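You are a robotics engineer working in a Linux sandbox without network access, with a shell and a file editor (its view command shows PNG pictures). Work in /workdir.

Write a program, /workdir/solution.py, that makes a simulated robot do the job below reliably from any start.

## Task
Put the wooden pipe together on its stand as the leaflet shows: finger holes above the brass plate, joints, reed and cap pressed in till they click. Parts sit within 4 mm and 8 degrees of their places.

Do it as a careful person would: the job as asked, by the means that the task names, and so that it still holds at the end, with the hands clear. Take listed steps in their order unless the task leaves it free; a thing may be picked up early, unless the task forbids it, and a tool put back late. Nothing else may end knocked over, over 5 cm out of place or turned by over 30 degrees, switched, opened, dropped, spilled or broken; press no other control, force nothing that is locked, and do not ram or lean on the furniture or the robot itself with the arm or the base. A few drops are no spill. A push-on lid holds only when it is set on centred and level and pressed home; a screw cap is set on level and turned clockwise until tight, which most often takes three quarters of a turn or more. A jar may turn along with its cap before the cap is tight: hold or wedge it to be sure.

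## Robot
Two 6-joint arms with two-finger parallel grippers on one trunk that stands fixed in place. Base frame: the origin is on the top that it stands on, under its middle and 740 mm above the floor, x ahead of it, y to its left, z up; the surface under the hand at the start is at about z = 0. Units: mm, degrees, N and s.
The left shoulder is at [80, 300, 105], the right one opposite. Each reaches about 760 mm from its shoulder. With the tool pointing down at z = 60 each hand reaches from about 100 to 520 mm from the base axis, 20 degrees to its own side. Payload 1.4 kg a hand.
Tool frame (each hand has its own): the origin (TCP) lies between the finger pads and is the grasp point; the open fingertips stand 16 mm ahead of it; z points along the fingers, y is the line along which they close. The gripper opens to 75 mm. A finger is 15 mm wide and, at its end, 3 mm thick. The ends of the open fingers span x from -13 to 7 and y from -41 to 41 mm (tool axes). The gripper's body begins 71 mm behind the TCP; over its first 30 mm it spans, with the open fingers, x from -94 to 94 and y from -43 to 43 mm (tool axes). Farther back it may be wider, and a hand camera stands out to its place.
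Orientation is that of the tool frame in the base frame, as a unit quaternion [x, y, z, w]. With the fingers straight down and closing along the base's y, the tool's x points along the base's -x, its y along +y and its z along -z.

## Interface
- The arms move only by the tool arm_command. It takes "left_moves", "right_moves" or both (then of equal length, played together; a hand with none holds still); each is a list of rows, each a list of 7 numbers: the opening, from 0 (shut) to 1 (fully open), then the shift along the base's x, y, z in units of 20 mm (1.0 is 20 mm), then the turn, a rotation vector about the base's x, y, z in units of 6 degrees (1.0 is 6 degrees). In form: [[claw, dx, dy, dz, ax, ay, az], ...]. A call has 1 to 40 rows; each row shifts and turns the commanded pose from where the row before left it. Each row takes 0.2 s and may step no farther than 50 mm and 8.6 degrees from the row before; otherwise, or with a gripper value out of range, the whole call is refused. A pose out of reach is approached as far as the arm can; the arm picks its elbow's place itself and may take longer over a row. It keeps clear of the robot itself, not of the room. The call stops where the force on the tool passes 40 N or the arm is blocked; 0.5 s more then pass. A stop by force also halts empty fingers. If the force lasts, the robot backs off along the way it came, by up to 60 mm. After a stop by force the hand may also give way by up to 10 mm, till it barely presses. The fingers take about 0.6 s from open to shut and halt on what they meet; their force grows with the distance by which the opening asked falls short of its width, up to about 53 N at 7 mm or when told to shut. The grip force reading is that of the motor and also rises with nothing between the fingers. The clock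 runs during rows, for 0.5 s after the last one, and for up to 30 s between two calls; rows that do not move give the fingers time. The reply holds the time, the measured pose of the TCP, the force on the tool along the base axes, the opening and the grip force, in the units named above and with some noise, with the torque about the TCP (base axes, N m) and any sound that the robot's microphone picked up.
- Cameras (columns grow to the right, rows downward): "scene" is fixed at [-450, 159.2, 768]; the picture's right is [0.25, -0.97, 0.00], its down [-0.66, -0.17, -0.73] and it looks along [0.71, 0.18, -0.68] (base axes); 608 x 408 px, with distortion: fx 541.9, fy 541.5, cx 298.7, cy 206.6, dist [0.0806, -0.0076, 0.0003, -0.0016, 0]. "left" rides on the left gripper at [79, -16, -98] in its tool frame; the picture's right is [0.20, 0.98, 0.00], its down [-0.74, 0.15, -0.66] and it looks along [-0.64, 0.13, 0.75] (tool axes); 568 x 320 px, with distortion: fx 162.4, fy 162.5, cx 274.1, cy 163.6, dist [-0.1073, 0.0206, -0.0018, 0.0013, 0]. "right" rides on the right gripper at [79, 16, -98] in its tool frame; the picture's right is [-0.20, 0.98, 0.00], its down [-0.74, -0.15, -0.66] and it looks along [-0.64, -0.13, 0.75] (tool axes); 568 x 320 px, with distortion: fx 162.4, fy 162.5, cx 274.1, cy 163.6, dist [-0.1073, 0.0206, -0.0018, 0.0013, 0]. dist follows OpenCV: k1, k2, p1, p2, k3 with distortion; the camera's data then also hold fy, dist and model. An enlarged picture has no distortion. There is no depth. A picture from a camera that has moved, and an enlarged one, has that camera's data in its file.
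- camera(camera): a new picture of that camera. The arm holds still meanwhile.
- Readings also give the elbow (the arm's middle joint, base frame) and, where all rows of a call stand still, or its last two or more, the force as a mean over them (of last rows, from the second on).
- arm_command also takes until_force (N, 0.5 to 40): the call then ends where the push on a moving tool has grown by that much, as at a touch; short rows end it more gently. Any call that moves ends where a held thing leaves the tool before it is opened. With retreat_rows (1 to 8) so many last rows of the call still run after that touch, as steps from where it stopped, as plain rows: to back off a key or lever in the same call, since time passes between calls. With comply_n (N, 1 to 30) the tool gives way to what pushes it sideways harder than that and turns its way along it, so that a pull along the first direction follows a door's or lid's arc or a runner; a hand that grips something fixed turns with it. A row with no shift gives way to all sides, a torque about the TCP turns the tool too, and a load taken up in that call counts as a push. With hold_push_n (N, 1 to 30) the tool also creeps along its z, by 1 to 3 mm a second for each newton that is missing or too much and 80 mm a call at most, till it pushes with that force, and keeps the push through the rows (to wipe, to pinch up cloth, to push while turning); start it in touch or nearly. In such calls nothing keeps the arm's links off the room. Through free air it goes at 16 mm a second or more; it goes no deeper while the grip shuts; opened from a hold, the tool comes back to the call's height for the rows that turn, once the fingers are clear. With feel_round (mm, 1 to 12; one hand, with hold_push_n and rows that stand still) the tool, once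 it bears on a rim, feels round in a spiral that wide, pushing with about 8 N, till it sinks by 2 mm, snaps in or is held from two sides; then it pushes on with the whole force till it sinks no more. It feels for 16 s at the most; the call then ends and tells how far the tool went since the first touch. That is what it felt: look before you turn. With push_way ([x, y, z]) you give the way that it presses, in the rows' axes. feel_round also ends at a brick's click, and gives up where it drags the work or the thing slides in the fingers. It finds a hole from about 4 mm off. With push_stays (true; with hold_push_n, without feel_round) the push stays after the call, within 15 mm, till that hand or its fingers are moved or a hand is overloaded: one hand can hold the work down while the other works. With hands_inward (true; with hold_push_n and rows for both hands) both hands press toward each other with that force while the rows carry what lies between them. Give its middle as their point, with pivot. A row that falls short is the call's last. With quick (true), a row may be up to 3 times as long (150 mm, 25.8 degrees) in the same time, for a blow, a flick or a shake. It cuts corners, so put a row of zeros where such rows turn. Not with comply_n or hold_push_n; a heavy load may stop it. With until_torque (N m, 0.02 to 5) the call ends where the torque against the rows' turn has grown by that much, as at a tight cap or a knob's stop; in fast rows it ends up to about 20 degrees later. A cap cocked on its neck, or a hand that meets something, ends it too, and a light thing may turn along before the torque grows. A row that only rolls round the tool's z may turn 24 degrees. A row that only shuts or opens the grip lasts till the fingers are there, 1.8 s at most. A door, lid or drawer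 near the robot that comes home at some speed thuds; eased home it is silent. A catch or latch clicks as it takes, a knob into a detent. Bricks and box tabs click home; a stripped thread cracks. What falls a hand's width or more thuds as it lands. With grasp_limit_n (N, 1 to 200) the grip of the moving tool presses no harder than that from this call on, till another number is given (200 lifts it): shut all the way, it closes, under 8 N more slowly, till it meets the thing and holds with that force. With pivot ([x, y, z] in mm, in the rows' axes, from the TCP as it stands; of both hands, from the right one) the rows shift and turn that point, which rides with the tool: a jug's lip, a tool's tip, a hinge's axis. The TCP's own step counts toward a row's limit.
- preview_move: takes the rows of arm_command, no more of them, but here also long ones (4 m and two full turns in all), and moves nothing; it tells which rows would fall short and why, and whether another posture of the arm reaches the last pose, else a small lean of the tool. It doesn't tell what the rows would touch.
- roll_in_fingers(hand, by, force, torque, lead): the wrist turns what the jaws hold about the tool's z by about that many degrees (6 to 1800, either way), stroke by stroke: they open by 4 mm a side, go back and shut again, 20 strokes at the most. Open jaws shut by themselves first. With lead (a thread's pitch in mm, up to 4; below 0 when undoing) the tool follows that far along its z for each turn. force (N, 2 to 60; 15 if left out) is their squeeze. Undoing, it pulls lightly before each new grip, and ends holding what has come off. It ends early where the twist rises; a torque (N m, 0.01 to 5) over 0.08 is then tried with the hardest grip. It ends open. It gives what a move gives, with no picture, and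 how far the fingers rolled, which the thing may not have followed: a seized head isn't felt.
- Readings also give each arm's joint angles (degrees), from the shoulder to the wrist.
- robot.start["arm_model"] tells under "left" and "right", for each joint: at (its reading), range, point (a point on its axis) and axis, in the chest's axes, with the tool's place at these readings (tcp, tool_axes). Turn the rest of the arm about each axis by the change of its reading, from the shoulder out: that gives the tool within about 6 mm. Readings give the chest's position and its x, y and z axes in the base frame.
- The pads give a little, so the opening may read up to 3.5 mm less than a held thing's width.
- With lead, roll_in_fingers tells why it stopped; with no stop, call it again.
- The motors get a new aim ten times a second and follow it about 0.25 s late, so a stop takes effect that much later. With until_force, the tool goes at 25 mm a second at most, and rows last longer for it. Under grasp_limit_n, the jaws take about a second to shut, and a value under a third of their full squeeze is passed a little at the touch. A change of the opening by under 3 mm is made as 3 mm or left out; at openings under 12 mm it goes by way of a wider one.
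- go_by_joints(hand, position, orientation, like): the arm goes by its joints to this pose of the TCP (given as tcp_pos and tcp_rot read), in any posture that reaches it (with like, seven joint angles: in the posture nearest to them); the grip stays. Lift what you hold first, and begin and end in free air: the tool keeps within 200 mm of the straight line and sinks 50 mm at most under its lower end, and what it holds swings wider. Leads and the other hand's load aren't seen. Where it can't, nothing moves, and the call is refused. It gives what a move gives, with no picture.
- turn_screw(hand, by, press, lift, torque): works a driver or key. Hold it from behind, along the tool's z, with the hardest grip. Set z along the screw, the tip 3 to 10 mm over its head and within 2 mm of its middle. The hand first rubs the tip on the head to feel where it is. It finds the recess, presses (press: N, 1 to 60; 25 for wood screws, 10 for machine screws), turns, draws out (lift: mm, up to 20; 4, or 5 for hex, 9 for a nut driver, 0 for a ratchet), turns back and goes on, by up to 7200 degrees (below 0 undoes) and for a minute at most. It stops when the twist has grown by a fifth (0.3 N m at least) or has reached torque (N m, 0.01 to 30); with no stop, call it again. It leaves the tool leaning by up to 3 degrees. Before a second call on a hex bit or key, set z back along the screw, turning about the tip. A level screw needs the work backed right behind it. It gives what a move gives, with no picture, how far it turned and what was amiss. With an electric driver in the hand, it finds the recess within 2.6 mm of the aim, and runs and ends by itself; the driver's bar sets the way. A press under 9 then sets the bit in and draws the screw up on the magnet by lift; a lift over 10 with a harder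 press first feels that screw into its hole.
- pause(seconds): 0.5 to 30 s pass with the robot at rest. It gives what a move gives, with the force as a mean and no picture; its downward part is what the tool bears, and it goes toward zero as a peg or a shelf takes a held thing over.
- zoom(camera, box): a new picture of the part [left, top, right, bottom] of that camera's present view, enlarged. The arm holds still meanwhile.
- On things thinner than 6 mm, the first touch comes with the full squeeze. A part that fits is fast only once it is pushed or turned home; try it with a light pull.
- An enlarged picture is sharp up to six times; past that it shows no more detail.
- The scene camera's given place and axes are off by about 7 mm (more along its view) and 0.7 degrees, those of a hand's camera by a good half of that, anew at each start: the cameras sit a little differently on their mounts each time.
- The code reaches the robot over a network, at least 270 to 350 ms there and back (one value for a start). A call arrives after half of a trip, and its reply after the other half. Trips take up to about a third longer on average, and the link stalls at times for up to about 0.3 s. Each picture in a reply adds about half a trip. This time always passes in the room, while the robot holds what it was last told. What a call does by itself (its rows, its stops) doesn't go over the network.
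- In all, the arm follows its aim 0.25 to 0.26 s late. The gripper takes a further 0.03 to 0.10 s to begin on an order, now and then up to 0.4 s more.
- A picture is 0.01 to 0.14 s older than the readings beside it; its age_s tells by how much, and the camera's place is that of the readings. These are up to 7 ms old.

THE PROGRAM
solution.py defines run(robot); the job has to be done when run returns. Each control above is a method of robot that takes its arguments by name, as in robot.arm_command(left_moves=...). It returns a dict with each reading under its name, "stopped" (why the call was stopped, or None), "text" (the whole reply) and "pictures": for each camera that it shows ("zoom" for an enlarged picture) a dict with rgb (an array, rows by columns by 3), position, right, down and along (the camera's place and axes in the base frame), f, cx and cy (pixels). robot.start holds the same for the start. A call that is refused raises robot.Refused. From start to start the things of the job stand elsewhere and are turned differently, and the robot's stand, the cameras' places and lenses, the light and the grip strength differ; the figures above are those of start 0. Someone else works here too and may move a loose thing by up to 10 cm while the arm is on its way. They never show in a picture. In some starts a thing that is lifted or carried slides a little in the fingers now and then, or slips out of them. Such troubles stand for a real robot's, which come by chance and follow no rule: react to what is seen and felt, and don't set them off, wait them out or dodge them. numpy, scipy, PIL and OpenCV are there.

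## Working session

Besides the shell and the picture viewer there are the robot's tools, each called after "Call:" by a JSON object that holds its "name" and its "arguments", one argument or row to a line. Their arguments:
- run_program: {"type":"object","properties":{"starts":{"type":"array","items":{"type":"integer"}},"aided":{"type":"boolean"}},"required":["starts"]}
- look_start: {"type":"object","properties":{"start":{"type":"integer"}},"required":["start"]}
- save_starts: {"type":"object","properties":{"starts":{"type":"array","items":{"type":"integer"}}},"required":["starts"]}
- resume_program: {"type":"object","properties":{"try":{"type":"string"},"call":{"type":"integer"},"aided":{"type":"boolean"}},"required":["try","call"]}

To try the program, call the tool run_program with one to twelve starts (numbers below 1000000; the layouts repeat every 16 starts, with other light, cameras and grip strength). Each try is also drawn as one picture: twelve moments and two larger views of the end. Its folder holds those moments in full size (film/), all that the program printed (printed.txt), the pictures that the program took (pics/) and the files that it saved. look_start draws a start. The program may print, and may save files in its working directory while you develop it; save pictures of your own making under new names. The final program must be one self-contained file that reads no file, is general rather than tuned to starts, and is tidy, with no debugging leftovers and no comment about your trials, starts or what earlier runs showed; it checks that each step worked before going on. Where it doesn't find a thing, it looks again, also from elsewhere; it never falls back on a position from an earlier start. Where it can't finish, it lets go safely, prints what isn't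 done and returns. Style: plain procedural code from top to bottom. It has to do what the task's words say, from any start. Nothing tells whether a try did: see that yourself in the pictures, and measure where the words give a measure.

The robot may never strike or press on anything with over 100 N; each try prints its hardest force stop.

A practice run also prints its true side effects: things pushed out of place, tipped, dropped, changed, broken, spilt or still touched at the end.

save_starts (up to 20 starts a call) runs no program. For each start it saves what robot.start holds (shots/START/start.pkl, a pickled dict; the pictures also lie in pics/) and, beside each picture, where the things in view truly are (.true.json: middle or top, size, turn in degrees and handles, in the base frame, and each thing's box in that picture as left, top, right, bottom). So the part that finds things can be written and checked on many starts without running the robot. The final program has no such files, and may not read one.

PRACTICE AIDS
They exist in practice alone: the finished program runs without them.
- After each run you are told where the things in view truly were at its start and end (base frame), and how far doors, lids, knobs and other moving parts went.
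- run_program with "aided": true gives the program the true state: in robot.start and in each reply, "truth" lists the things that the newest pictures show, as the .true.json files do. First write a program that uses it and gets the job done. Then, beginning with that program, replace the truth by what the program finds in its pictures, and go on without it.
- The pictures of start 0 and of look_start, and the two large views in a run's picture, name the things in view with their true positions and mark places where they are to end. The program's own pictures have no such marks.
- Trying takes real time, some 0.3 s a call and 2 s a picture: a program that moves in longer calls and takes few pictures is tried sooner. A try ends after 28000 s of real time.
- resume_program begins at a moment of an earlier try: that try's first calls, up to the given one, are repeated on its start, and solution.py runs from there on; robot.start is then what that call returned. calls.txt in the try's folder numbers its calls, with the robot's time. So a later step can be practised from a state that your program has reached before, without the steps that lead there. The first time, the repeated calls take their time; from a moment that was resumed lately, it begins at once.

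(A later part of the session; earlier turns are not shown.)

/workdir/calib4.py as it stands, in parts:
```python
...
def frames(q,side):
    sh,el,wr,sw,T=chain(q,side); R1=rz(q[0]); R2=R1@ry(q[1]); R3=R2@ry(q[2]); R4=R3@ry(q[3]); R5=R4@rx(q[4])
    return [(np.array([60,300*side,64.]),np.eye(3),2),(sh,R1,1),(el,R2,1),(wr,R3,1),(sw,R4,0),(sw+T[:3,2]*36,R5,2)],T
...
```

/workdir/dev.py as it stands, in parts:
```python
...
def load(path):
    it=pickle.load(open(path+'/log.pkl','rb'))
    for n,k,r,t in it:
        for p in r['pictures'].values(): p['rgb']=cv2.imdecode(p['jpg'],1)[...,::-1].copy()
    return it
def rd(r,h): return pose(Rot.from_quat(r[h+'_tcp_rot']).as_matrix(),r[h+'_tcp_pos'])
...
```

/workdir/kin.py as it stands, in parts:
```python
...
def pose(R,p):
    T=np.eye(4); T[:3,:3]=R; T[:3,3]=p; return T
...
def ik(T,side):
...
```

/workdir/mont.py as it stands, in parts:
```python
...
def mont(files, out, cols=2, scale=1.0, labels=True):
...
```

```bash
cd /workdir; cat > stiff1.py <<'E'
from dev import *
from calib4 import frames
np.set_printoptions(suppress=True,linewidth=220,precision=2,sign=' ',floatmode='fixed')
def jac(q,side):
    F,T=frames(q,side); return np.array([np.r_[np.cross(R[:,k],T[:3,3]-o)/1000,R[:,k]] for o,R,k in F]).T
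for s,h in ((10,'right'),(12,'left')):
    it=load(f'runs/006_start{s}'); side=1 if h=='left' else -1
    cmd=rd(it[0][2],h)
    for i,(n,k,r,t) in enumerate(it[1:]):
        if n=='go_by_joints': cmd=pose(Rot.from_quat(k['orientation']).as_matrix(),k['position'])
        elif n=='arm_command':
            for row in k[h+'_moves']:
                cmd=pose(Rot.from_rotvec(np.array(row[4:])*6,degrees=True).as_matrix()@cmd[:3,:3],cmd[:3,3]+np.array(row[1:4])*20)
        T=rd(r,h); q=ik(T,side); qc=ik(cmd,side)
        tau=jac(q,side).T@np.r_[r[h+'_ft_force'],r[h+'_moment']]
        if i>len(it)-24: print(len(k.get(h+'_moves',[])),{a:b for a,b in k.items() if 'moves' not in a},'q',q,'dq',q-qc,'tau',tau,r[h+'_ft_force'],r[h+'_moment'],'S' if r['stopped'] else '')
        if r['stopped']: cmd=T
E
OMP_NUM_THREADS=1 python3 stiff1.py; python3 - <<'E'
import sys; sys.path.insert(0,'/workdir')
from dev import *
it=load('/workdir/runs/006_start10')
for n,k,r,t in it[-11:-4]: print(r['text'][:1500]); print('--')
E
```

```text
3 {} q [-20.36 -19.12 102.80  51.49  -1.72  -1.60] dq [ 0.03  0.07 -0.07  0.15 -0.07  0.05] tau [ 0.25 -0.09 -0.38 -0.27 -0.12 -0.00] [1.1, 0.4, 0.8] [-0.02, 0.03, 0.02] 
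3 {} q [-20.45 -19.14 102.93  51.39  -1.74  -1.56] dq [-0.13  0.07 -0.08  0.16 -0.15  0.03] tau [-0.04 -0.38 -0.51 -0.18  0.02 -0.00] [0.0, -0.1, 1.4] [0.0, 0.02, -0.01] 
1 {} q [-23.62 -23.18 109.98  48.50   0.57   0.73] dq [-0.08  0.19 -0.20  0.29 -0.47 -0.30] tau [ 0.27 -0.14 -0.53 -0.32 -0.14  0.05] [1.4, 0.5, 1.2] [0.01, 0.07, -0.03] 
4 {} q [-23.70 -23.37 110.91  47.85   0.68   0.73] dq [-0.17  0.25 -0.36  0.48 -0.36 -0.31] tau [-0.04 -0.17 -0.36 -0.15  0.01  0.02] [0.3, -0.2, 1.0] [0.04, 0.05, -0.02] 
4 {} q [-23.77 -23.64 112.06  46.88   0.47   0.63] dq [-0.23  0.21 -0.28  0.35 -0.57 -0.41] tau [ 0.22 -0.20 -0.33 -0.12 -0.11 -0.02] [0.4, 0.5, 0.9] [-0.01, 0.04, 0.04] 
4 {} q [-23.81 -23.80 113.10  46.09   0.46   0.59] dq [-0.27  0.29 -0.31  0.41 -0.58 -0.45] tau [ 0.19 -0.19 -0.36 -0.13 -0.11  0.03] [0.5, 0.5, 1.0] [0.03, 0.05, 0.0] 
4 {} q [-23.84 -23.93 113.99  45.33   0.44   0.57] dq [-0.30  0.37 -0.47  0.49 -0.60 -0.47] tau [-0.16  0.15  0.04 -0.02  0.10 -0.00] [0.3, -0.6, -0.1] [0.02, 0.07, -0.03] 
4 {} q [-23.87 -24.35 115.26  44.47   0.56   0.61] dq [-0.33  0.15 -0.25  0.47 -0.47 -0.43] tau [ 0.19 -0.35 -0.87 -0.47 -0.13  0.09] [1.5, 0.2, 1.9] [0.06, 0.03, -0.04] 
4 {} q [-23.81 -24.60 116.18  43.66   0.59   0.68] dq [-0.28  0.09 -0.36  0.50 -0.45 -0.36] tau [ 0.29 -0.40 -0.63 -0.22 -0.16  0.06] [0.6, 0.9, 1.7] [0.02, 0.05, -0.02] 
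5 {} q [  2.16 -23.32 130.67  27.83  -0.20  -0.24] dq [-0.09 -0.03 -0.15  0.37 -0.20 -0.24] tau [-0.27 -0.48 -1.08 -0.58  0.13 -0.06] [1.7, -0.9, 1.9] [0.01, 0.02, 0.03] 
2 {} q [  2.14 -19.86 143.61  11.33  -0.32  -0.21] dq [-0.11 -0.11 -0.22  0.40 -0.32 -0.21] tau [ 0.15 -0.54 -0.77 -0.28 -0.07  0.01] [0.2, 0.5, 2.0] [-0.02, 0.04, 0.0] 
15 {'until_force': 6} q [  2.24 -13.82 151.07  -3.92  -0.03   0.01] dq [-0.01 -0.23 -0.18 -1.25 -0.03  0.01] tau [ 0.13 -1.29 -1.57 -0.64 -0.09  0.03] [0.0, 0.4, 4.4] [0.02, 0.0, 0.01] 
10 {'hold_push_n': 5, 'push_way': [0, 0, -1]} q [  2.32 -12.54 151.82  -7.84   0.06   0.03] dq [ 0.07  1.04  0.56 -5.17  0.06  0.03] tau [-0.19 -1.50 -1.97 -0.89  0.12 -0.06] [0.8, -0.6, 4.7] [-0.03, -0.03, 0.01] 
10 {'hold_push_n': 15, 'push_way': [0, 0, -1]} q [  2.25  -8.16 154.57 -19.80  -0.61   0.12] dq [ -0.00   5.42   3.31 -17.13  -0.61   0.12] tau [-0.19 -4.45 -3.44 -1.67  0.09 -0.03] [-6.0, -0.8, 15.1] [-0.01, -0.23, -0.01] 
10 {'hold_push_n': 30, 'push_way': [0, 0, -1]} q [  2.33  -5.61 155.25 -27.16  -3.80   0.76] dq [  0.08   7.97   3.99 -24.49  -3.80   0.76] tau [-0.22 -1.56 -0.72 -0.05 -0.03  0.01] [-3.9, -1.2, 7.9] [0.02, 0.71, 0.1] S
3 {} q [  2.39  -5.61 155.27 -27.18  -3.44   0.88] dq [ 0.06  0.00  0.02 -0.02  0.36  0.12] tau [ 0.07 -1.72 -1.18 -0.40 -0.11  0.08] [-2.8, 0.0, 7.3] [0.02, 0.44, 0.0] 
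4 {} q [  2.42  -5.18 155.31 -27.30  -3.62   1.00] dq [ 0.09 -0.59 -0.38  1.31  0.18  0.24] tau [-0.27 -4.30 -2.85  0.14 -0.36 -0.05] [-7.7, -3.1, 25.4] [0.0, 3.36, 0.61] 
4 {} q [  2.21  -5.29 155.28 -27.70  -4.86   1.09] dq [-0.13 -1.75 -0.83  2.39 -1.06  0.33] tau [-0.05 -2.65 -1.24  0.19 -0.31 -0.02] [-6.7, -1.8, 15.3] [-0.02, 1.82, 0.39] S
4 {} q [  2.11  -4.51 155.15 -27.75  -5.11   1.23] dq [-0.10 -0.25 -0.56  1.41 -0.25  0.14] tau [-1.08 -5.10 -3.50  0.70 -0.25 -0.13] [-8.5, -6.6, 33.7] [-0.08, 5.22, 0.98] 
4 {} q [  1.94  -4.92 155.09 -27.95  -5.84   1.24] dq [-0.26 -1.72 -1.04  2.69 -0.98  0.15] tau [-0.24 -2.38 -0.94  0.43 -0.25 -0.00] [-6.7, -2.4, 15.0] [-0.03, 2.0, 0.4] S
4 {} q [  1.87  -4.61 154.87 -28.05  -6.98   1.14] dq [-0.07 -0.71 -0.66  1.36 -1.14 -0.10] tau [-0.40 -2.72 -1.34  0.15 -0.19  0.02] [-6.4, -2.8, 15.4] [-0.03, 1.84, 0.37] S
2 {} q [  1.72 -14.29 148.50 -11.38  -6.87   1.02] dq [-0.15  0.31  0.37 -0.04  0.11 -0.12] tau [-0.07  0.44  0.51  0.20  0.06 -0.03] [0.1, -0.2, -1.5] [-0.01, -0.05, 0.0] 
3 {} q [ 22.50 -16.21 100.93  50.66  -6.62  -6.70] dq [-0.07 -0.05  0.07 -0.03 -0.02 -0.05] tau [ 0.01  0.06  0.43  0.36 -0.02 -0.01] [-1.1, -0.6, -0.7] [0.01, 0.02, 0.04] 
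3 {} q [ 22.80 -16.42 101.32  50.57  -6.47  -6.59] dq [ 0.09  0.02  0.20 -0.11  0.04 -0.04] tau [-0.18 -0.18 -0.46 -0.25  0.09 -0.03] [0.9, -0.2, 1.1] [-0.03, 0.04, 0.0] 
1 {} q [ 23.13 -22.96 109.74  48.57  -1.32  -1.42] dq [-0.40  0.42 -0.43  0.37 -0.28 -0.38] tau [-0.35 -0.60 -0.94 -0.36  0.20 -0.08] [0.8, -1.0, 2.5] [-0.03, 0.04, 0.02] 
4 {} q [ 23.27 -23.48 111.08  47.75  -1.22  -1.32] dq [-0.26  0.14 -0.18  0.39 -0.19 -0.29] tau [ 0.12 -0.42 -1.08 -0.62 -0.08  0.01] [1.4, 1.0, 2.4] [-0.01, 0.05, 0.02] 
4 {} q [ 23.35 -23.70 112.18  46.88  -1.17  -1.27] dq [-0.18  0.16 -0.17  0.35 -0.13 -0.23] tau [-0.10 -0.34 -0.53 -0.20  0.06 -0.04] [0.3, -0.3, 1.4] [-0.02, 0.02, 0.02] 
4 {} q [ 23.67 -23.84 113.10  46.09  -0.94  -1.04] dq [ 0.14  0.24 -0.31  0.40  0.09 -0.00] tau [-0.17 -0.19 -0.36 -0.16  0.09 -0.03] [0.5, -0.4, 0.9] [-0.01, 0.02, 0.0] 
4 {} q [ 23.52 -23.99 114.06  45.38  -1.07  -1.14] dq [-0.02  0.31 -0.40  0.54 -0.03 -0.10] tau [ 0.05 -0.02 -0.54 -0.45 -0.06  0.00] [1.6, 0.8, 0.8] [0.02, 0.03, 0.03] 
4 {} q [ 23.55 -24.10 114.96  44.50  -1.03  -1.13] dq [ 0.01  0.40 -0.55  0.50  0.01 -0.09] tau [ 0.03 -0.15 -0.33 -0.16 -0.04 -0.03] [0.4, 0.1, 0.8] [0.0, 0.04, 0.05] 
4 {} q [ 23.58 -24.42 116.01  43.77  -0.86  -1.04] dq [ 0.04  0.27 -0.54  0.62  0.17 -0.01] tau [ 0.20 -0.31 -0.42 -0.14 -0.11  0.03] [-0.3, 0.6, 1.1] [0.0, 0.0, 0.0] 
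4 {} q [ 40.25 -31.43 134.66  31.93  -0.55  -0.43] dq [-0.97  0.46 -0.59  0.30 -0.55 -0.43] tau [ 0.09 -0.25 -1.04 -0.67 -0.04  0.01] [1.7, 2.0, 1.5] [-0.06, 0.03, -0.02] 
2 {} q [ 40.67 -29.25 148.84  15.36  -0.61  -0.26] dq [-0.55  0.21 -0.25 -0.02 -0.61 -0.26] tau [ 0.08 -0.11 -0.55 -0.36 -0.06 -0.01] [1.2, 1.3, 0.3] [-0.02, 0.03, 0.03] 
15 {'until_force': 6} q [ 41.17 -27.30 152.70   9.30  -0.20   0.02] dq [-0.05 -3.69 -4.64  8.03 -0.20  0.02] tau [ 0.06 -0.04  0.17  0.15 -0.05  0.00] [-0.9, -0.6, 0.3] [0.03, -0.01, 0.02] S
10 {'hold_push_n': 5, 'push_way': [0, 0, -1]} q [ 41.30 -26.62 153.75   5.74  -0.13  -0.02] dq [ 0.13  0.67  1.04 -3.55  0.07 -0.04] tau [-0.42 -1.13 -1.71 -0.69  0.23 -0.04] [1.2, -0.9, 4.3] [0.02, 0.02, -0.01] 
10 {'hold_push_n': 15, 'push_way': [0, 0, -1]} q [ 41.18 -22.43 157.83  -9.28   0.84  -0.34] dq [  0.01   4.86   5.13 -18.57   1.04  -0.37] tau [-0.41 -2.87 -3.62 -1.58  0.24 -0.00] [-0.1, -1.6, 10.2] [0.06, -0.03, -0.06] 
10 {'hold_push_n': 30, 'push_way': [0, 0, -1]} q [ 40.89 -15.53 161.73 -30.62   5.50  -1.55] dq [ -0.27  11.76   9.03 -39.92   5.70  -1.57] tau [-0.35 -1.81 -2.06 -0.21  0.43 -0.22] [-1.7, -1.7, 12.1] [-1.28, 1.31, -0.25] S
3 {} q [ 40.94 -15.50 161.57 -30.29   5.22  -1.69] dq [ 0.05  0.03 -0.16  0.34 -0.28 -0.14] tau [-0.27 -1.70 -2.39 -0.40  0.33 -0.20] [-0.1, -0.4, 11.0] [-1.19, 1.24, -0.19] 
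4 {} q [ 41.26 -15.05 161.97 -30.76   5.93  -2.00] dq [ 0.37 -0.64 -0.30  1.53  0.43 -0.45] tau [-0.15 -4.01 -4.70 -0.29  0.71 -0.34] [-5.1, -1.8, 28.7] [-3.16, 3.34, -0.72] 
4 {} q [ 41.35 -15.53 161.80 -30.76   6.76  -2.32] dq [ 0.46 -2.31 -0.99  3.23  1.26 -0.77] tau [ 0.79 -2.36 -1.83  0.61  0.21  0.02] [-9.3, -1.1, 20.2] [-2.34, 2.59, -0.81] S
4 {} q [ 41.51 -15.16 161.61 -30.80   7.63  -2.13] dq [ 0.16 -0.77 -0.72  1.64  0.86  0.19] tau [ 0.58 -2.53 -2.14  0.36  0.26 -0.08] [-8.0, -1.4, 19.9] [-2.18, 2.45, -0.67] S
4 {} q [ 41.74 -14.35 161.78 -31.29   8.21  -2.26] dq [ 0.23 -0.32 -0.37  1.17  0.58 -0.13] tau [ 1.14 -4.50 -3.96  0.63  0.46 -0.05] [-14.0, -1.3, 36.0] [-3.94, 4.54, -1.34] 
4 {} q [ 41.79 -14.81 161.41 -30.74   8.76  -2.07] dq [ 0.28 -1.97 -1.25  3.42  1.14  0.06] tau [ 0.57 -2.65 -2.13  0.47  0.31 -0.08] [-8.7, -1.7, 21.1] [-2.27, 2.66, -0.73] S
2 {} q [ 41.32 -24.18 153.90 -13.45   7.97  -2.35] dq [-0.48  0.83  0.40 -0.81 -0.80 -0.27] tau [-0.05  0.62  0.92  0.39  0.02  0.05] [-0.2, -0.2, -2.2] [0.06, -0.05, -0.04] 
t: 144.6
left_tcp_pos: [297.9, 241.9, 136.1]
left_tcp_rot: [0.003, 1.0, -0.002, -0.003]
left_ft_force: [-0.3, -0.9, 0.0]
left_moment: [0.0, 0.02, -0.01]
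left_width: 75.0
left_grasp_force: 0.1
left_joint angles: [11.6, 3.7, 0.0, 98.3, 78.3, 89.7, 11.3]
left_elbow: [96.2, 293.0, 368.0]
right_tcp_pos: [371.8, -287.7, 25.4]
right_tcp_rot: [-0.018, 0.918, 0.008, 0.396]
right_ft_force: [0.0, 0.4, 4.4]
right_moment: [0.02, 0.0, 0.01]
right_width: 0.0
right_grasp_force: 41.8
right_joint angles: [2.2, -13.7, 0.0, 150.9, -3.8, 89.9, 0.0]
right_elbow: [17.1, -302.2, 361.0]
right joints allow a turn about the tool's z of: [120.0, -120.0]
chest position: [0.1, 0.0, 105.0]
chest axes: [[1.0, 0.0, 0.0], [0.0, 1.0, 0.0], [0.0, 0.0, 1.0]]
--
t: 147.4
left_tcp_pos: [297.9, 241.9, 136.1]
left_tcp_rot: [0.003, 1.0, -0.002, -0.003]
left_ft_force: [-0.3, 0.1, 0.4]
left_mean force: [-0.16, -0.32, -0.04]
left_moment: [0.0, 0.03, 0.01]
left_width: 75.0
left_grasp_force: 0.0
left_joint angles: [11.6, 3.7, 0.0, 98.3, 78.3, 89.7, 11.3]
left_elbow: [96.2, 293.0, 368.0]
right_tcp_pos: [378.9, -287.2, 24.3]
right_tcp_rot: [-0.018, 0.911, 0.008, 0.411]
right_ft_force: [0.8, -0.6, 4.7]
right_mean force: [0.27, -0.15, 4.86]
right_moment: [-0.03, -0.03, 0.01]
right_width: 0.0
right_grasp_force: 41.1
right_joint angles: [2.3, -12.6, 0.0, 151.9, -7.9, 89.9, 0.0]
right_elbow: [23.0, -301.0, 362.9]
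right joints allow a turn about the tool's z of: [120.0, -120.0]
chest position: [0.1, 0.0, 105.0]
chest axes: [[1.0, 0.0, 0.0001], [0.0, 1.0, 0.0], [-0.0001, 0.0, 1.0]]
--
t: 150.3
left_tcp_pos: [297.9, 241.9, 136.1]
left_tcp_rot: [0.003, 1.0, -0.002, -0.003]
left_ft_force: [0.0, 0.2, 0.0]
left_mean force: [-0.18, -0.16, -0.17]
left_moment: [-0.02, 0.02, 0.0]
left_width: 75.0
left_grasp_force: 0.0
left_joint angles: [11.6, 3.7, 0.0, 98.3, 78.3, 89.7, 11.3]
left_elbow: [96.2, 293.0, 368.0]
right_tcp_pos: [394.5, -285.0, 17.0]
right_tcp_rot: [-0.019, 0.893, 0.014, 0.449]
right_ft_force: [-6.0, -0.8, 15.1]
right_mean force: [-2.46, -0.16, 11.06]
right_moment: [-0.01, -0.23, -0.01]
right_width: 0.0
right_grasp_force: 41.5
right_joint angles: [2.3, -8.1, 0.0, 154.5, -19.8, 89.4, 0.1]
right_elbow: [43.0, -301.2, 365.9]
right joints allow a turn about the tool's z of: [120.0, -120.0]
chest position: [0.1, 0.0, 105.0]
chest axes: [[1.0, 0.0, 0.0002], [0.0, 1.0, -0.0001], [-0.0002, 0.0001, 1.0]]
--
t: 152.0
left_tcp_pos: [297.4, 241.8, 136.1]
left_tcp_rot: [0.003, 1.0, -0.002, -0.003]
left_ft_force: [1.0, -0.4, 0.6]
left_mean force: [-0.07, -0.12, -0.16]
left_moment: [-0.02, 0.02, -0.02]
left_width: 75.0
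left_grasp_force: 0.0
left_joint angles: [11.6, 3.7, 0.0, 98.4, 78.3, 89.7, 11.3]
left_elbow: [96.2, 293.0, 368.0]
right_tcp_pos: [407.9, -274.2, 20.9]
right_tcp_rot: [-0.028, 0.876, 0.042, 0.48]
right_ft_force: [-3.9, -1.2, 7.9]
right_mean force: [-5.59, 1.53, 19.38]
right_moment: [0.02, 0.71, 0.1]
right_width: 0.0
right_grasp_force: 0.1
right_joint angles: [2.4, -5.6, 0.0, 155.3, -27.2, 86.3, 0.8]
right_elbow: [54.0, -299.8, 368.0]
right joints allow a turn about the tool's z of: [120.0, -120.0]
chest position: [0.1, 0.0, 105.0]
chest axes: [[1.0, 0.0, 0.0001], [0.0, 1.0, -0.0001], [-0.0001, 0.0001, 1.0]]
stops so far: 1, the hardest at 45 N
stopped in row 4 (right hand): the force on the tool passed its limit at 45 N (the readings are from after the stop); the commanded pose is now the measured one
--
t: 153.4
left_tcp_pos: [297.4, 241.9, 136.1]
left_tcp_rot: [0.003, 1.0, -0.002, -0.003]
left_ft_force: [1.9, 0.0, 0.5]
left_mean force: [0.77, -0.44, 0.67]
left_moment: [-0.01, 0.01, 0.01]
left_width: 75.0
left_grasp_force: 0.0
left_joint angles: [11.6, 3.7, 0.0, 98.4, 78.3, 89.7, 11.3]
left_elbow: [96.2, 293.0, 368.0]
right_tcp_pos: [407.9, -274.8, 20.8]
right_tcp_rot: [-0.026, 0.876, 0.04, 0.48]
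right_ft_force: [-2.8, 0.0, 7.3]
right_mean force: [-2.5, -0.16, 6.81]
right_moment: [0.02, 0.44, 0.0]
right_width: 0.0
right_grasp_force: 0.0
right_joint angles: [2.4, -5.6, 0.0, 155.3, -27.2, 86.6, 0.9]
right_elbow: [54.0, -299.8, 368.0]
right joints allow a turn about the tool's z of: [120.0, -120.0]
chest position: [0.1, 0.0, 105.0]
chest axes: [[1.0, 0.0, 0.0001], [0.0, 1.0, -0.0001], [-0.0001, 0.0001, 1.0]]
stops so far: 1, the hardest at 45 N
--
t: 155.1
left_tcp_pos: [297.4, 241.9, 136.1]
left_tcp_rot: [0.003, 1.0, -0.002, -0.003]
left_ft_force: [1.5, 0.0, -0.1]
left_moment: [0.03, 0.0, -0.01]
left_width: 75.0
left_grasp_force: 0.1
left_joint angles: [11.6, 3.7, 0.0, 98.4, 78.3, 89.7, 11.3]
left_elbow: [96.2, 293.0, 368.0]
right_tcp_pos: [407.3, -274.0, 18.5]
right_tcp_rot: [-0.026, 0.877, 0.042, 0.477]
right_ft_force: [-7.7, -3.1, 25.4]
right_moment: [0.0, 3.36, 0.61]
right_width: 0.0
right_grasp_force: 0.0
right_joint angles: [2.3, -5.2, 0.0, 155.3, -27.3, 86.2, 0.9]
right_elbow: [56.0, -299.9, 368.0]
right joints allow a turn about the tool's z of: [120.0, -120.0]
chest position: [0.1, 0.0, 105.0]
chest axes: [[1.0, 0.0, 0.0002], [0.0, 1.0, -0.0002], [-0.0002, 0.0002, 1.0]]
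stops so far: 1, the hardest at 45 N
--
t: 156.5
left_tcp_pos: [297.1, 241.9, 136.0]
left_tcp_rot: [0.003, 1.0, -0.002, -0.004]
left_ft_force: [1.4, -0.2, 0.5]
left_moment: [0.02, 0.03, 0.01]
left_width: 75.0
left_grasp_force: 0.1
left_joint angles: [11.6, 3.6, 0.0, 98.4, 78.3, 89.7, 11.3]
left_elbow: [95.9, 292.9, 369.0]
right_tcp_pos: [408.5, -271.6, 20.7]
right_tcp_rot: [-0.029, 0.875, 0.051, 0.481]
right_ft_force: [-6.7, -1.8, 15.3]
right_moment: [-0.02, 1.82, 0.39]
right_width: 0.0
right_grasp_force: 0.1
right_joint angles: [2.2, -5.3, 0.0, 155.2, -27.6, 85.2, 1.1]
right_elbow: [56.0, -299.9, 368.0]
right joints allow a turn about the tool's z of: [120.0, -120.0]
chest position: [0.1, 0.0, 105.0]
chest axes: [[1.0, 0.0, 0.0001], [0.0, 1.0, -0.0001], [-0.0001, 0.0001, 1.0]]
stops so far: 2, the hardest at 47 N
stopped in row 3 (right hand): the force on the tool passed its limit at 47 N (the readings are from after the stop); the commanded pose is now the measured one
--
```

View /workdir/runs/006_start10/film.png

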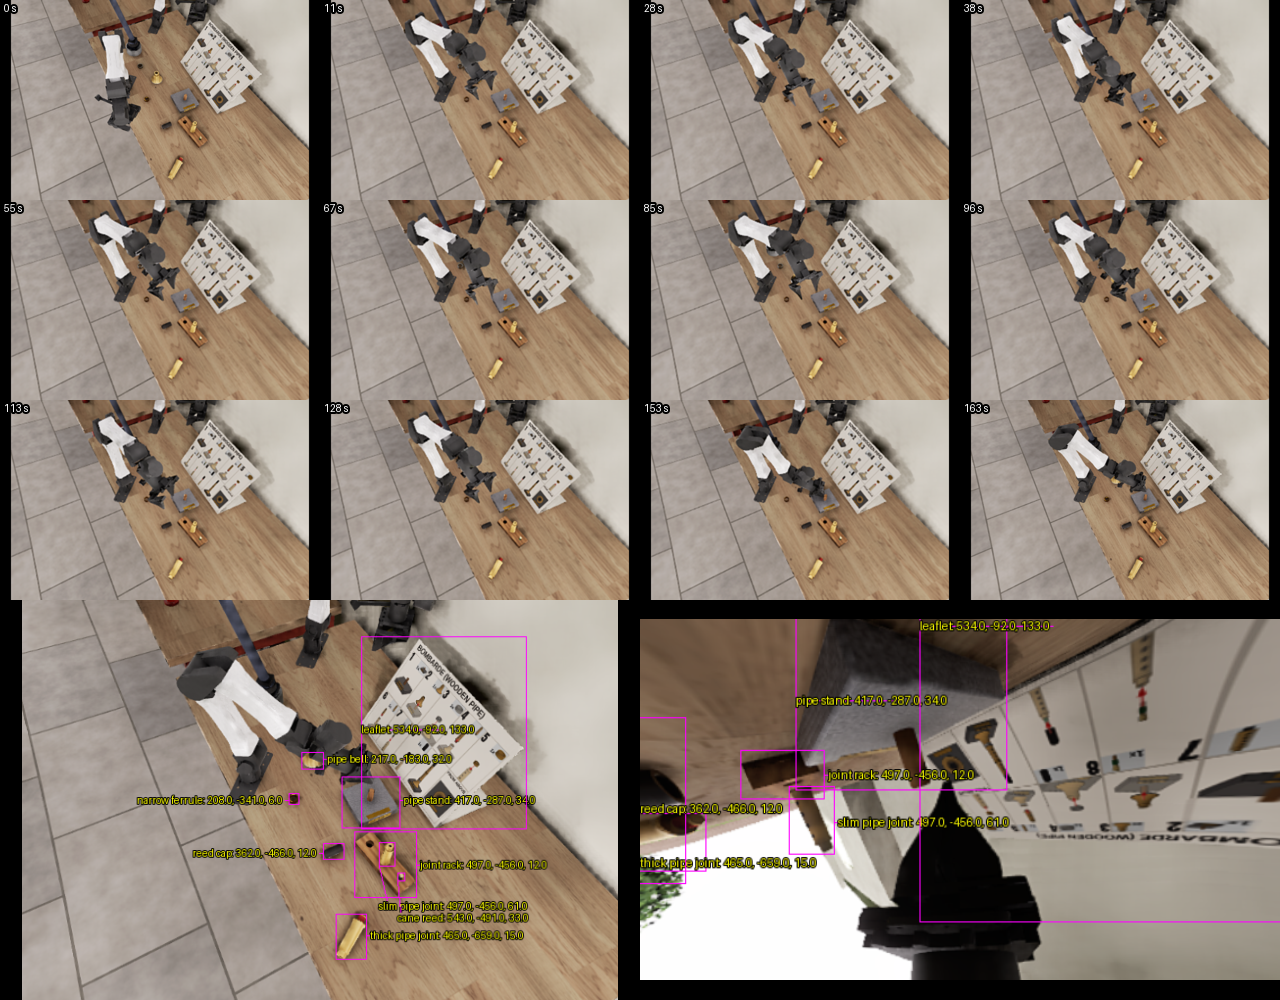

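```bash
cd /workdir; cat mont.py; python3 -c "
from mont import mont
mont([f'shots/{s}/pics/000_scene.png' for s in range(16)],'tmp/m.png',4,0.8)" 2>&1 | tail -3; ls shots/0 shots/0/pics; cat shots/0/pics/000_scene.true.json | head -50
```

```text
import sys, cv2, numpy as np
def mont(files, out, cols=2, scale=1.0, labels=True):
    ims=[cv2.imread(f) if isinstance(f,str) else f for f in files]
    h=max(i.shape[0] for i in ims); w=max(i.shape[1] for i in ims)
    rows=(len(ims)+cols-1)//cols
    M=np.zeros((rows*h,cols*w,3),np.uint8)
    for k,i in enumerate(ims):
        i=i.copy()
        if labels and isinstance(files[k],str):
            cv2.putText(i,'/'.join(files[k].split('/')[-3:]).replace('/pics/',' ')[:-4],(3,14),0,0.45,(0,255,255),1)
        M[(k//cols)*h:(k//cols)*h+i.shape[0],(k%cols)*w:(k%cols)*w+i.shape[1]]=i
    if scale!=1: M=cv2.resize(M,None,fx=scale,fy=scale,interpolation=cv2.INTER_AREA if scale<1 else cv2.INTER_CUBIC)
    cv2.imwrite(out,M)
if __name__=='__main__':
    mont(sys.argv[4:],sys.argv[1],int(sys.argv[2]),float(sys.argv[3]))
shots/0:
pics
start.pkl

shots/0/pics:
000_left.json
000_left.png
000_left.true.json
000_right.json
000_right.png
000_right.true.json
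000_scene.json
000_scene.png
000_scene.true.json
{"time_s": 0.0, "things": [{"name": "pipe stand", "centre": [430.0, 289.0, 34.0], "size": [120.0, 120.0, 68.0], "yaw": 40.0, "tilt": 0, "foot_top_z": [0.0, 68.0], "box": [326, 157, 385, 213]}, {"name": "pipe bell", "centre": [302.0, 468.0, 32.0], "size": [70.0, 70.0, 64.0], "yaw": -152.0, "tilt": 0, "foot_top_z": [0.0, 64.0], "box": [230, 187, 264, 226]}, {"name": "wide ferrule", "centre": [255.0, 394.0, 6.0], "size": [34.0, 34.0, 12.0], "yaw": -4.0, "tilt": 0, "foot_top_z": [0.0, 12.0], "box": [267, 226, 284, 243]}, {"name": "narrow ferrule", "centre": [210.0, 272.0, 6.0], "size": [29.0, 29.0, 12.0], "yaw": 60.0, "tilt": 0, "foot_top_z": [0.0, 12.0], "box": [325, 255, 340, 272]}, {"name": "thick pipe joint", "centre": [327.0, 345.0, 15.0], "size": [31.0, 31.0, 107.0], "yaw": -47.0, "tilt": 91, "foot_top_z": [-7.0, 36.0]}, {"name": "slim pipe joint", "centre": [88.0, 158.0, 61.0], "size": [26.0, 26.0, 107.0], "yaw": 173.0, "tilt": 0, "foot_top_z": [7.0, 114.0], "box": [377, 286, 399, 332]}, {"name": "cane reed", "centre": [37.0, 131.0, 33.0], "size": [12.0, 10.0, 43.0], "yaw": -152.0, "tilt": 0, "foot_top_z": [11.0, 54.0], "box": [395, 342, 403, 358]}, {"name": "reed cap", "centre": [310.0, 110.0, 12.0], "size": [24.0, 24.0, 53.0], "yaw": -37.0, "tilt": 90, "foot_top_z": [0.0, 24.0], "box": [412, 228, 439, 250]}, {"name": "leaflet", "centre": [549.0, 69.0, 133.0], "size": [420.0, 193.0, 265.0], "yaw": -137.0, "tilt": 0, "foot_top_z": [0.0, 265.0], "box": [373, 9, 597, 246]}, {"name": "joint rack", "centre": [88.0, 158.0, 12.0], "size": [170.0, 56.0, 24.0], "yaw": -152.0, "tilt": 0, "foot_top_z": [0.0, 24.0], "box": [352, 281, 423, 383]}]}
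```

View /workdir/tmp/m.png

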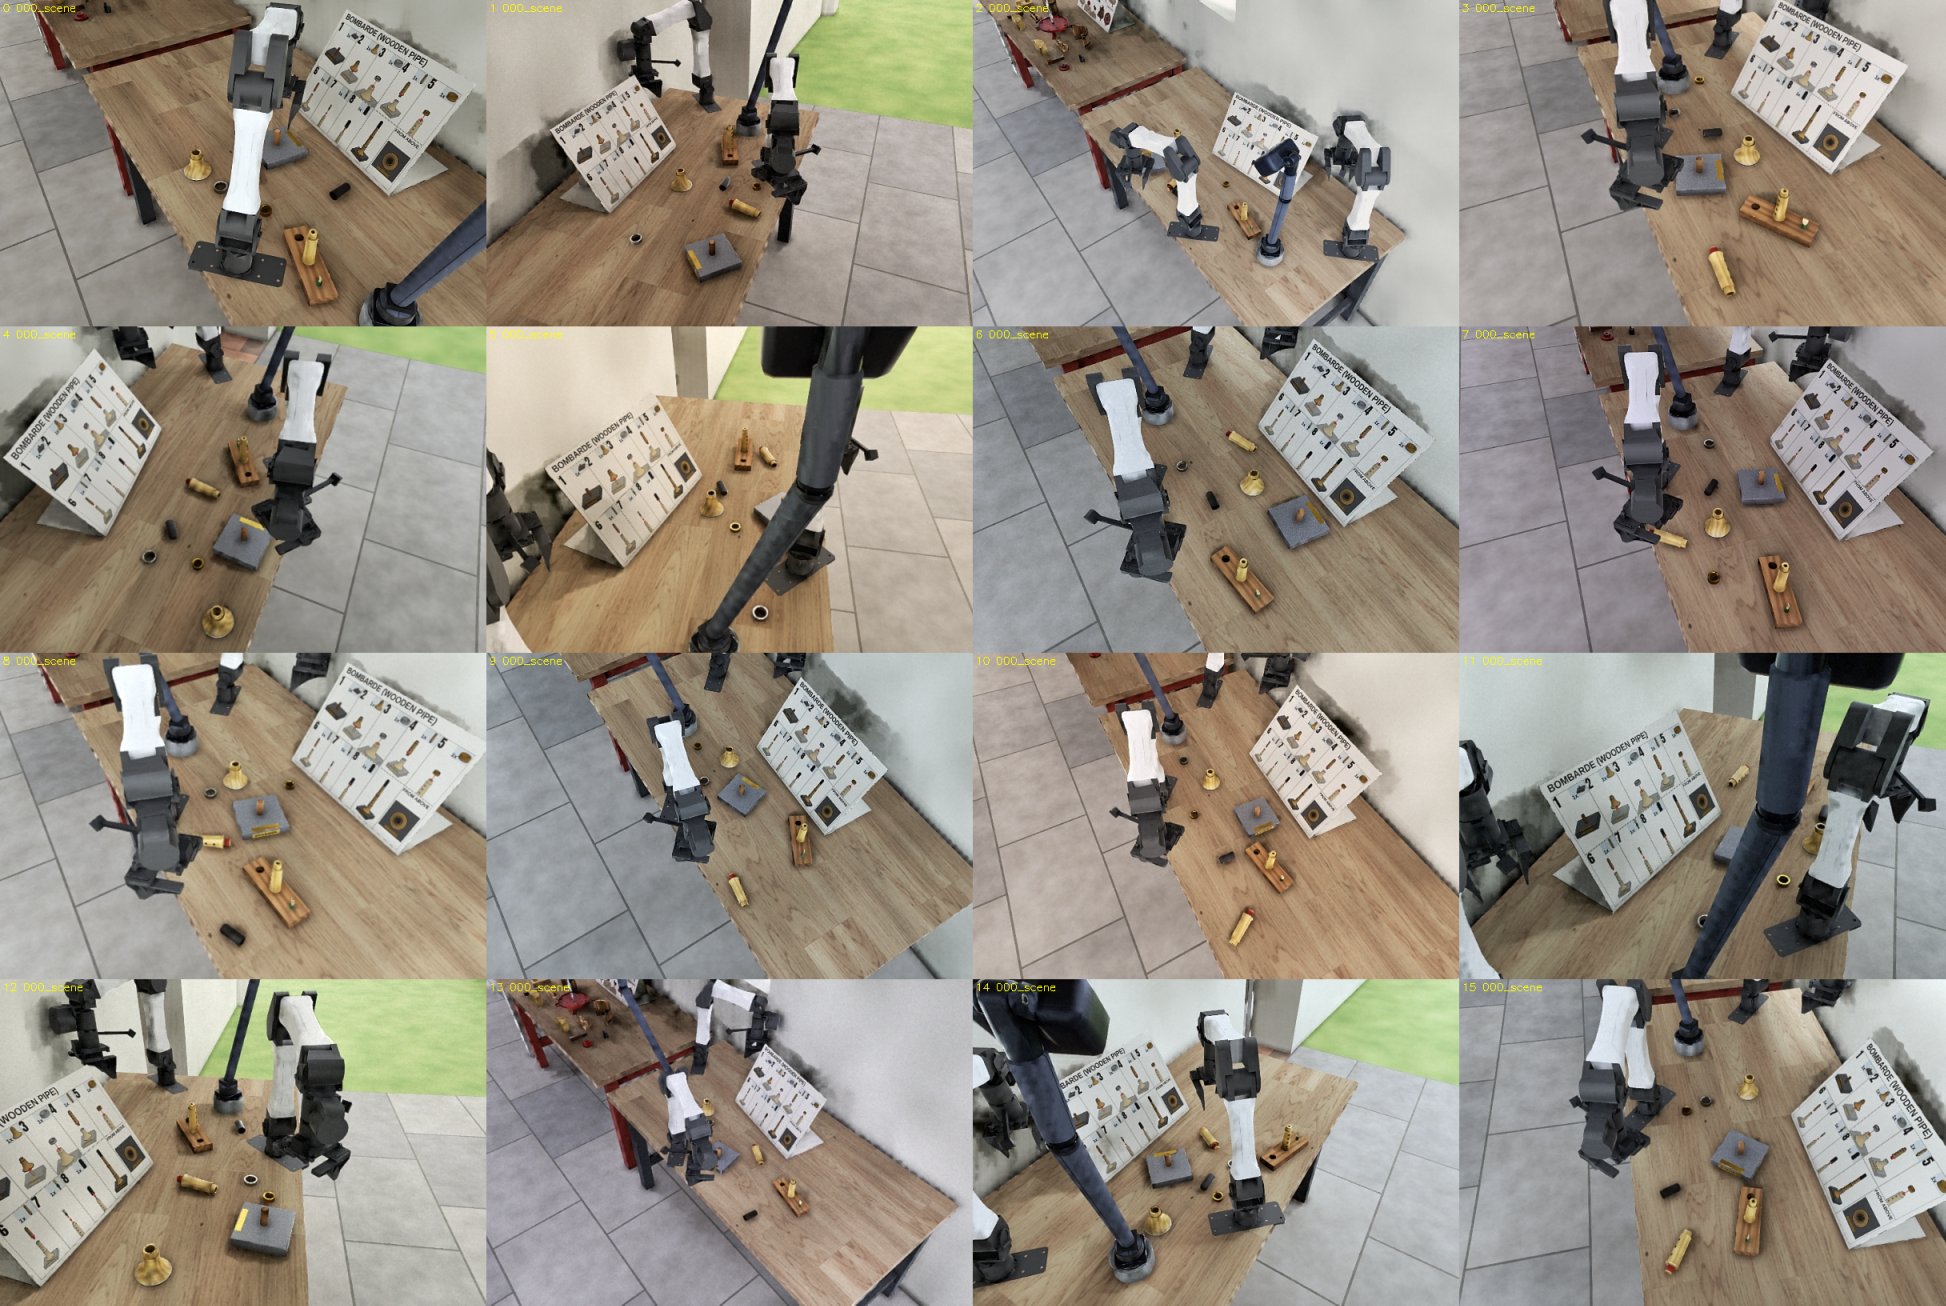

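```bash
cd /workdir; cat calib1.py | head -30; OMP_NUM_THREADS=1 python3 - <<'E'
from dev import *
from vis import *
from mont import mont
import scipy; print(scipy.__version__, np.__version__, cv2.__version__)
ims=[]
for s in (8,3,1,13):
    it=load(f'runs/005_start{s}')
    z=[(k,r) for n,k,r,t in it if n=='zoom' and t=='pose']
    if s==8:
        print({k:v for k,v in z[0][1]['pictures']['zoom'].items() if k not in('rgb','jpg')},z[0][0])
        print({k:v for k,v in it[0][2]['pictures']['right'].items() if k not in('rgb','jpg')})
        f=[(k,r) for n,k,r,t in it if n=='zoom' and t!='pose'][-1]; print({k:v for k,v in f[1]['pictures']['zoom'].items() if k not in('rgb','jpg')},f[0])
    ims+=[z[i][1]['pictures']['zoom']['rgb'][...,::-1] for i in (3,17,40)]
mont(ims,'tmp/m.png',3,1)
it=load('runs/004_start12')
for n,k,r,t in it:
    if n=='zoom': p=r['pictures']['zoom']; print(k,np.round(p['along'],4),p['f'],p['cx'],p['cy'])
    if n=='camera': p=list(r['pictures'].values())[0]; print(k,np.round(p['along'],4))
E
```

```text
from shape import *
from multiprocessing import Pool
cv2.setNumThreads(1)
out=pickle.load(open('tmp/shape.pkl','rb'))
MOD={k:[lathe(v[0])] for k,v in out.items() if 'thick' not in k}
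MOD['pipe stand']=stand_model(H=22,b=1.9,y0=-57,y1=-44,pr=8.2,top=69); MOD['joint rack']=rack_model(b=1,hr=9.5)
def work(s):
    it=load(f'runs/005_start{s}'); tr={t['name']:t for t in it[0][2]['truth']}
    h='left' if tr['pipe stand']['centre'][1]>0 else 'right'; side=1 if h=='left' else -1
    P={n:truth_pose(tr[n]) for n in MOD if n in tr}
    def E(eye,step):
        o=[]
        for n,T in P.items():
            X,D,u,oo=edges(MOD[n],at(inv(T),eye),1.5); o.append((at(T,X),D@T[:3,:3].T,u,oo))
        return [np.concatenate(a) for a in zip(*o)]
    res=[]
    for n,k,r,t in it:
        if n=='arm_command': last=r
        if n=='zoom' and t in('pose','hyst'):
            p=prep(r['pictures']['zoom']); C=cam_pose(p)
            try:
                T,sc=fit(p,inv(C),E,35,its=(10,10,8,6,4,3,2,2),sig=(10,10,10,.05,.05,.05))
            except Exception as e: continue
            res.append(dict(q=ik(rd(last,h),side),T=rd(last,h),C=C,W=inv(T),sc=sc,tag=t,side=side))
            if len(res) in (5,): cv2.imwrite(f'tmp/c{s}.png',draw(p,T,E,k=1))
    return s,res
if __name__=='__main__':
    with Pool(2) as pool: R=dict(pool.map(work,[8,4,3,0,6,1,7,10,14,2,9,13]))
    pickle.dump(R,open('tmp/poses.pkl','wb'))
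    for s in R: print(s,np.round(np.percentile([r['sc'] for r in R[s]],[5,25,50,75]),2))
1.16.1 2.3.5 4.12.0
{'position': array([ 239.3, -330.5,  222. ]), 'right': array([0.3731, 0.4407, 0.8165]), 'down': array([ 0.5189, -0.8286,  0.2101]), 'along': array([ 0.7691,  0.3452, -0.5378]), 'f': 199.4, 'cx': 270.5, 'cy': 248.3, 'age_s': 0.05} {'camera': 'right', 'box': [84, 0, 484, 200]}
{'position': array([  79.8, -520.4,  226.6]), 'right': array([ 0.2119,  0.9772, -0.0073]), 'down': array([ 0.7406, -0.1557,  0.6536]), 'along': array([ 0.6377, -0.144 , -0.7568]), 'f': 162.4, 'cx': 274.1, 'cy': 163.6, 'fy': 162.5, 'dist': array([-0.1073,  0.0206, -0.0018,  0.0013,  0.    ]), 'model': 'radial', 'age_s': 0.029}
{'position': array([ 235.2, -130.4,  198.4]), 'right': array([0.5246, 0.5443, 0.6547]), 'down': array([-0.3337, -0.5759,  0.7462]), 'along': array([ 0.7833, -0.6099, -0.1204]), 'f': 199.4, 'cx': 270.5, 'cy': 248.3, 'age_s': 0.04} {'camera': 'right', 'box': [84, 0, 484, 200]}
{'camera': 'scene', 'box': [274.74135430495994, 88.00872487635706, 520.5474664280018, 252.95756327471412]} [-0.5222 -0.6498 -0.5523] 1275.7 61.1 294.1
{'camera': 'left'} [ 0.3312  0.8482 -0.4133]
{'camera': 'scene', 'box': [274.74135430495994, 88.00872487635706, 520.5474664280018, 252.95756327471412]} [-0.5222 -0.6498 -0.5523] 1275.7 61.1 294.1
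{'camera': 'left'} [ 0.7782  0.0573 -0.6253]
{'camera': 'scene', 'box': [274.74135430495994, 88.00872487635706, 520.5474664280018, 252.95756327471412]} [-0.5222 -0.6498 -0.5523] 1275.7 61.1 294.1
{'camera': 'left'} [-0.4589  0.4971 -0.7363]
{'camera': 'scene', 'box': [272.7618207695022, 109.27631516779877, 501.0636521438294, 262.47885990583416]} [-0.5222 -0.6498 -0.5523] 1373.3 70.2 259.9
{'camera': 'left'} [0.3125 0.8053 0.5038]
{'camera': 'left'} [ 0.5888  0.6985 -0.4068]
{'camera': 'left', 'box': [117.8711992550586, 1.1701248231980657, 438.2292848971905, 181.65355335397663]} [ 0.5887  0.6985 -0.4069] 248.9 278.9 287.5
{'camera': 'left'} [ 0.101   0.9628 -0.2506]
{'camera': 'left', 'box': [112.15987714792573, 0.0, 452.62023657679083, 191.80865319936063]} [ 0.101   0.9628 -0.2507] 234.1 272.4 272.3
{'camera': 'left'} [ 0.4727  0.844  -0.2534]
{'camera': 'left', 'box': [186.19476118651872, 30.373076638079617, 381.15927027325745, 140.21223668694648]} [ 0.4727  0.844  -0.2534] 416.1 256.4 378.9
{'camera': 'left'} [ 0.9038  0.1182 -0.4113]
{'camera': 'left', 'box': [169.95503171906427, 20.027863322748253, 391.95629656953093, 145.0989984497717]} [ 0.9037  0.1182 -0.4114] 361.5 267.1 360.2
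{'camera': 'left'} [ 0.7244  0.6445 -0.2446]
{'camera': 'left', 'box': [160.1944599292675, 1.4235541707179635, 407.4066799403937, 140.69804431783132]} [ 0.7244  0.6445 -0.2447] 318.7 263.0 364.1
{'camera': 'left'} [ 0.6168 -0.6682 -0.416 ]
{'camera': 'left', 'box': [172.5742851079708, 19.335756699169508, 389.8575750085671, 141.748877769928]} [ 0.6167 -0.6682 -0.4161] 368.8 266.1 368.8
{'camera': 'left'} [ 0.943  -0.2204 -0.2494]
{'camera': 'left', 'box': [167.85877069706106, 1.7569829525634475, 407.1543971086863, 136.57142036756355]} [ 0.943  -0.2203 -0.2494] 328.0 253.3 373.7
{'camera': 'left'} [ 0.5068 -0.7577 -0.4112]
{'camera': 'left', 'box': [229.32343104471045, 34.163762270584115, 340.1155990253759, 96.58188507659283]} [ 0.5068 -0.7577 -0.4112] 720.1 233.0 621.0
{'camera': 'left'} [ 0.8988 -0.3598 -0.2501]
{'camera': 'left', 'box': [225.80323865810647, 14.403275679674287, 351.2558300607286, 85.08079196284169]} [ 0.8988 -0.3599 -0.2501] 608.6 223.7 619.8
{'camera': 'left'} [ 0.1545 -0.8978 -0.4125]
{'camera': 'left', 'box': [226.56697635408025, 42.3033534195383, 342.84155045549403, 107.81015573019394]} [ 0.1545 -0.8978 -0.4126] 699.9 234.8 562.2
{'camera': 'left'} [ 0.6781 -0.6929 -0.2451]
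{'camera': 'left', 'box': [219.0537279610756, 21.66248848144071, 348.65739133950154, 94.67863686365251]} [ 0.6782 -0.6928 -0.2451] 602.3 244.1 578.7
{'camera': 'left'} [ 0.7858  0.464  -0.4091]
{'camera': 'left', 'box': [225.36256172646912, 34.452075635689056, 340.3513788161864, 99.23450779891007]} [ 0.7857  0.464  -0.4091] 697.2 243.2 599.3
{'camera': 'left'} [ 0.4062  0.8784 -0.2518]
{'camera': 'left', 'box': [223.63594238599399, 20.08160005838908, 351.5474419107235, 92.1444166920395]} [ 0.4062  0.8784 -0.2518] 606.5 228.3 591.1
{'camera': 'left'} [ 0.5914  0.6937 -0.4111]
{'camera': 'left', 'box': [228.06788342041295, 37.52195334438244, 342.5727430318027, 102.03173340713721]} [ 0.5914  0.6937 -0.4112] 702.7 231.0 589.4
{'camera': 'left'} [ 0.1003  0.9636 -0.2479]
{'camera': 'left', 'box': [222.6610295019064, 19.48548692463956, 349.66948760827603, 91.03954782963652]} [ 0.1003  0.9636 -0.2479] 610.8 233.5 597.4
```

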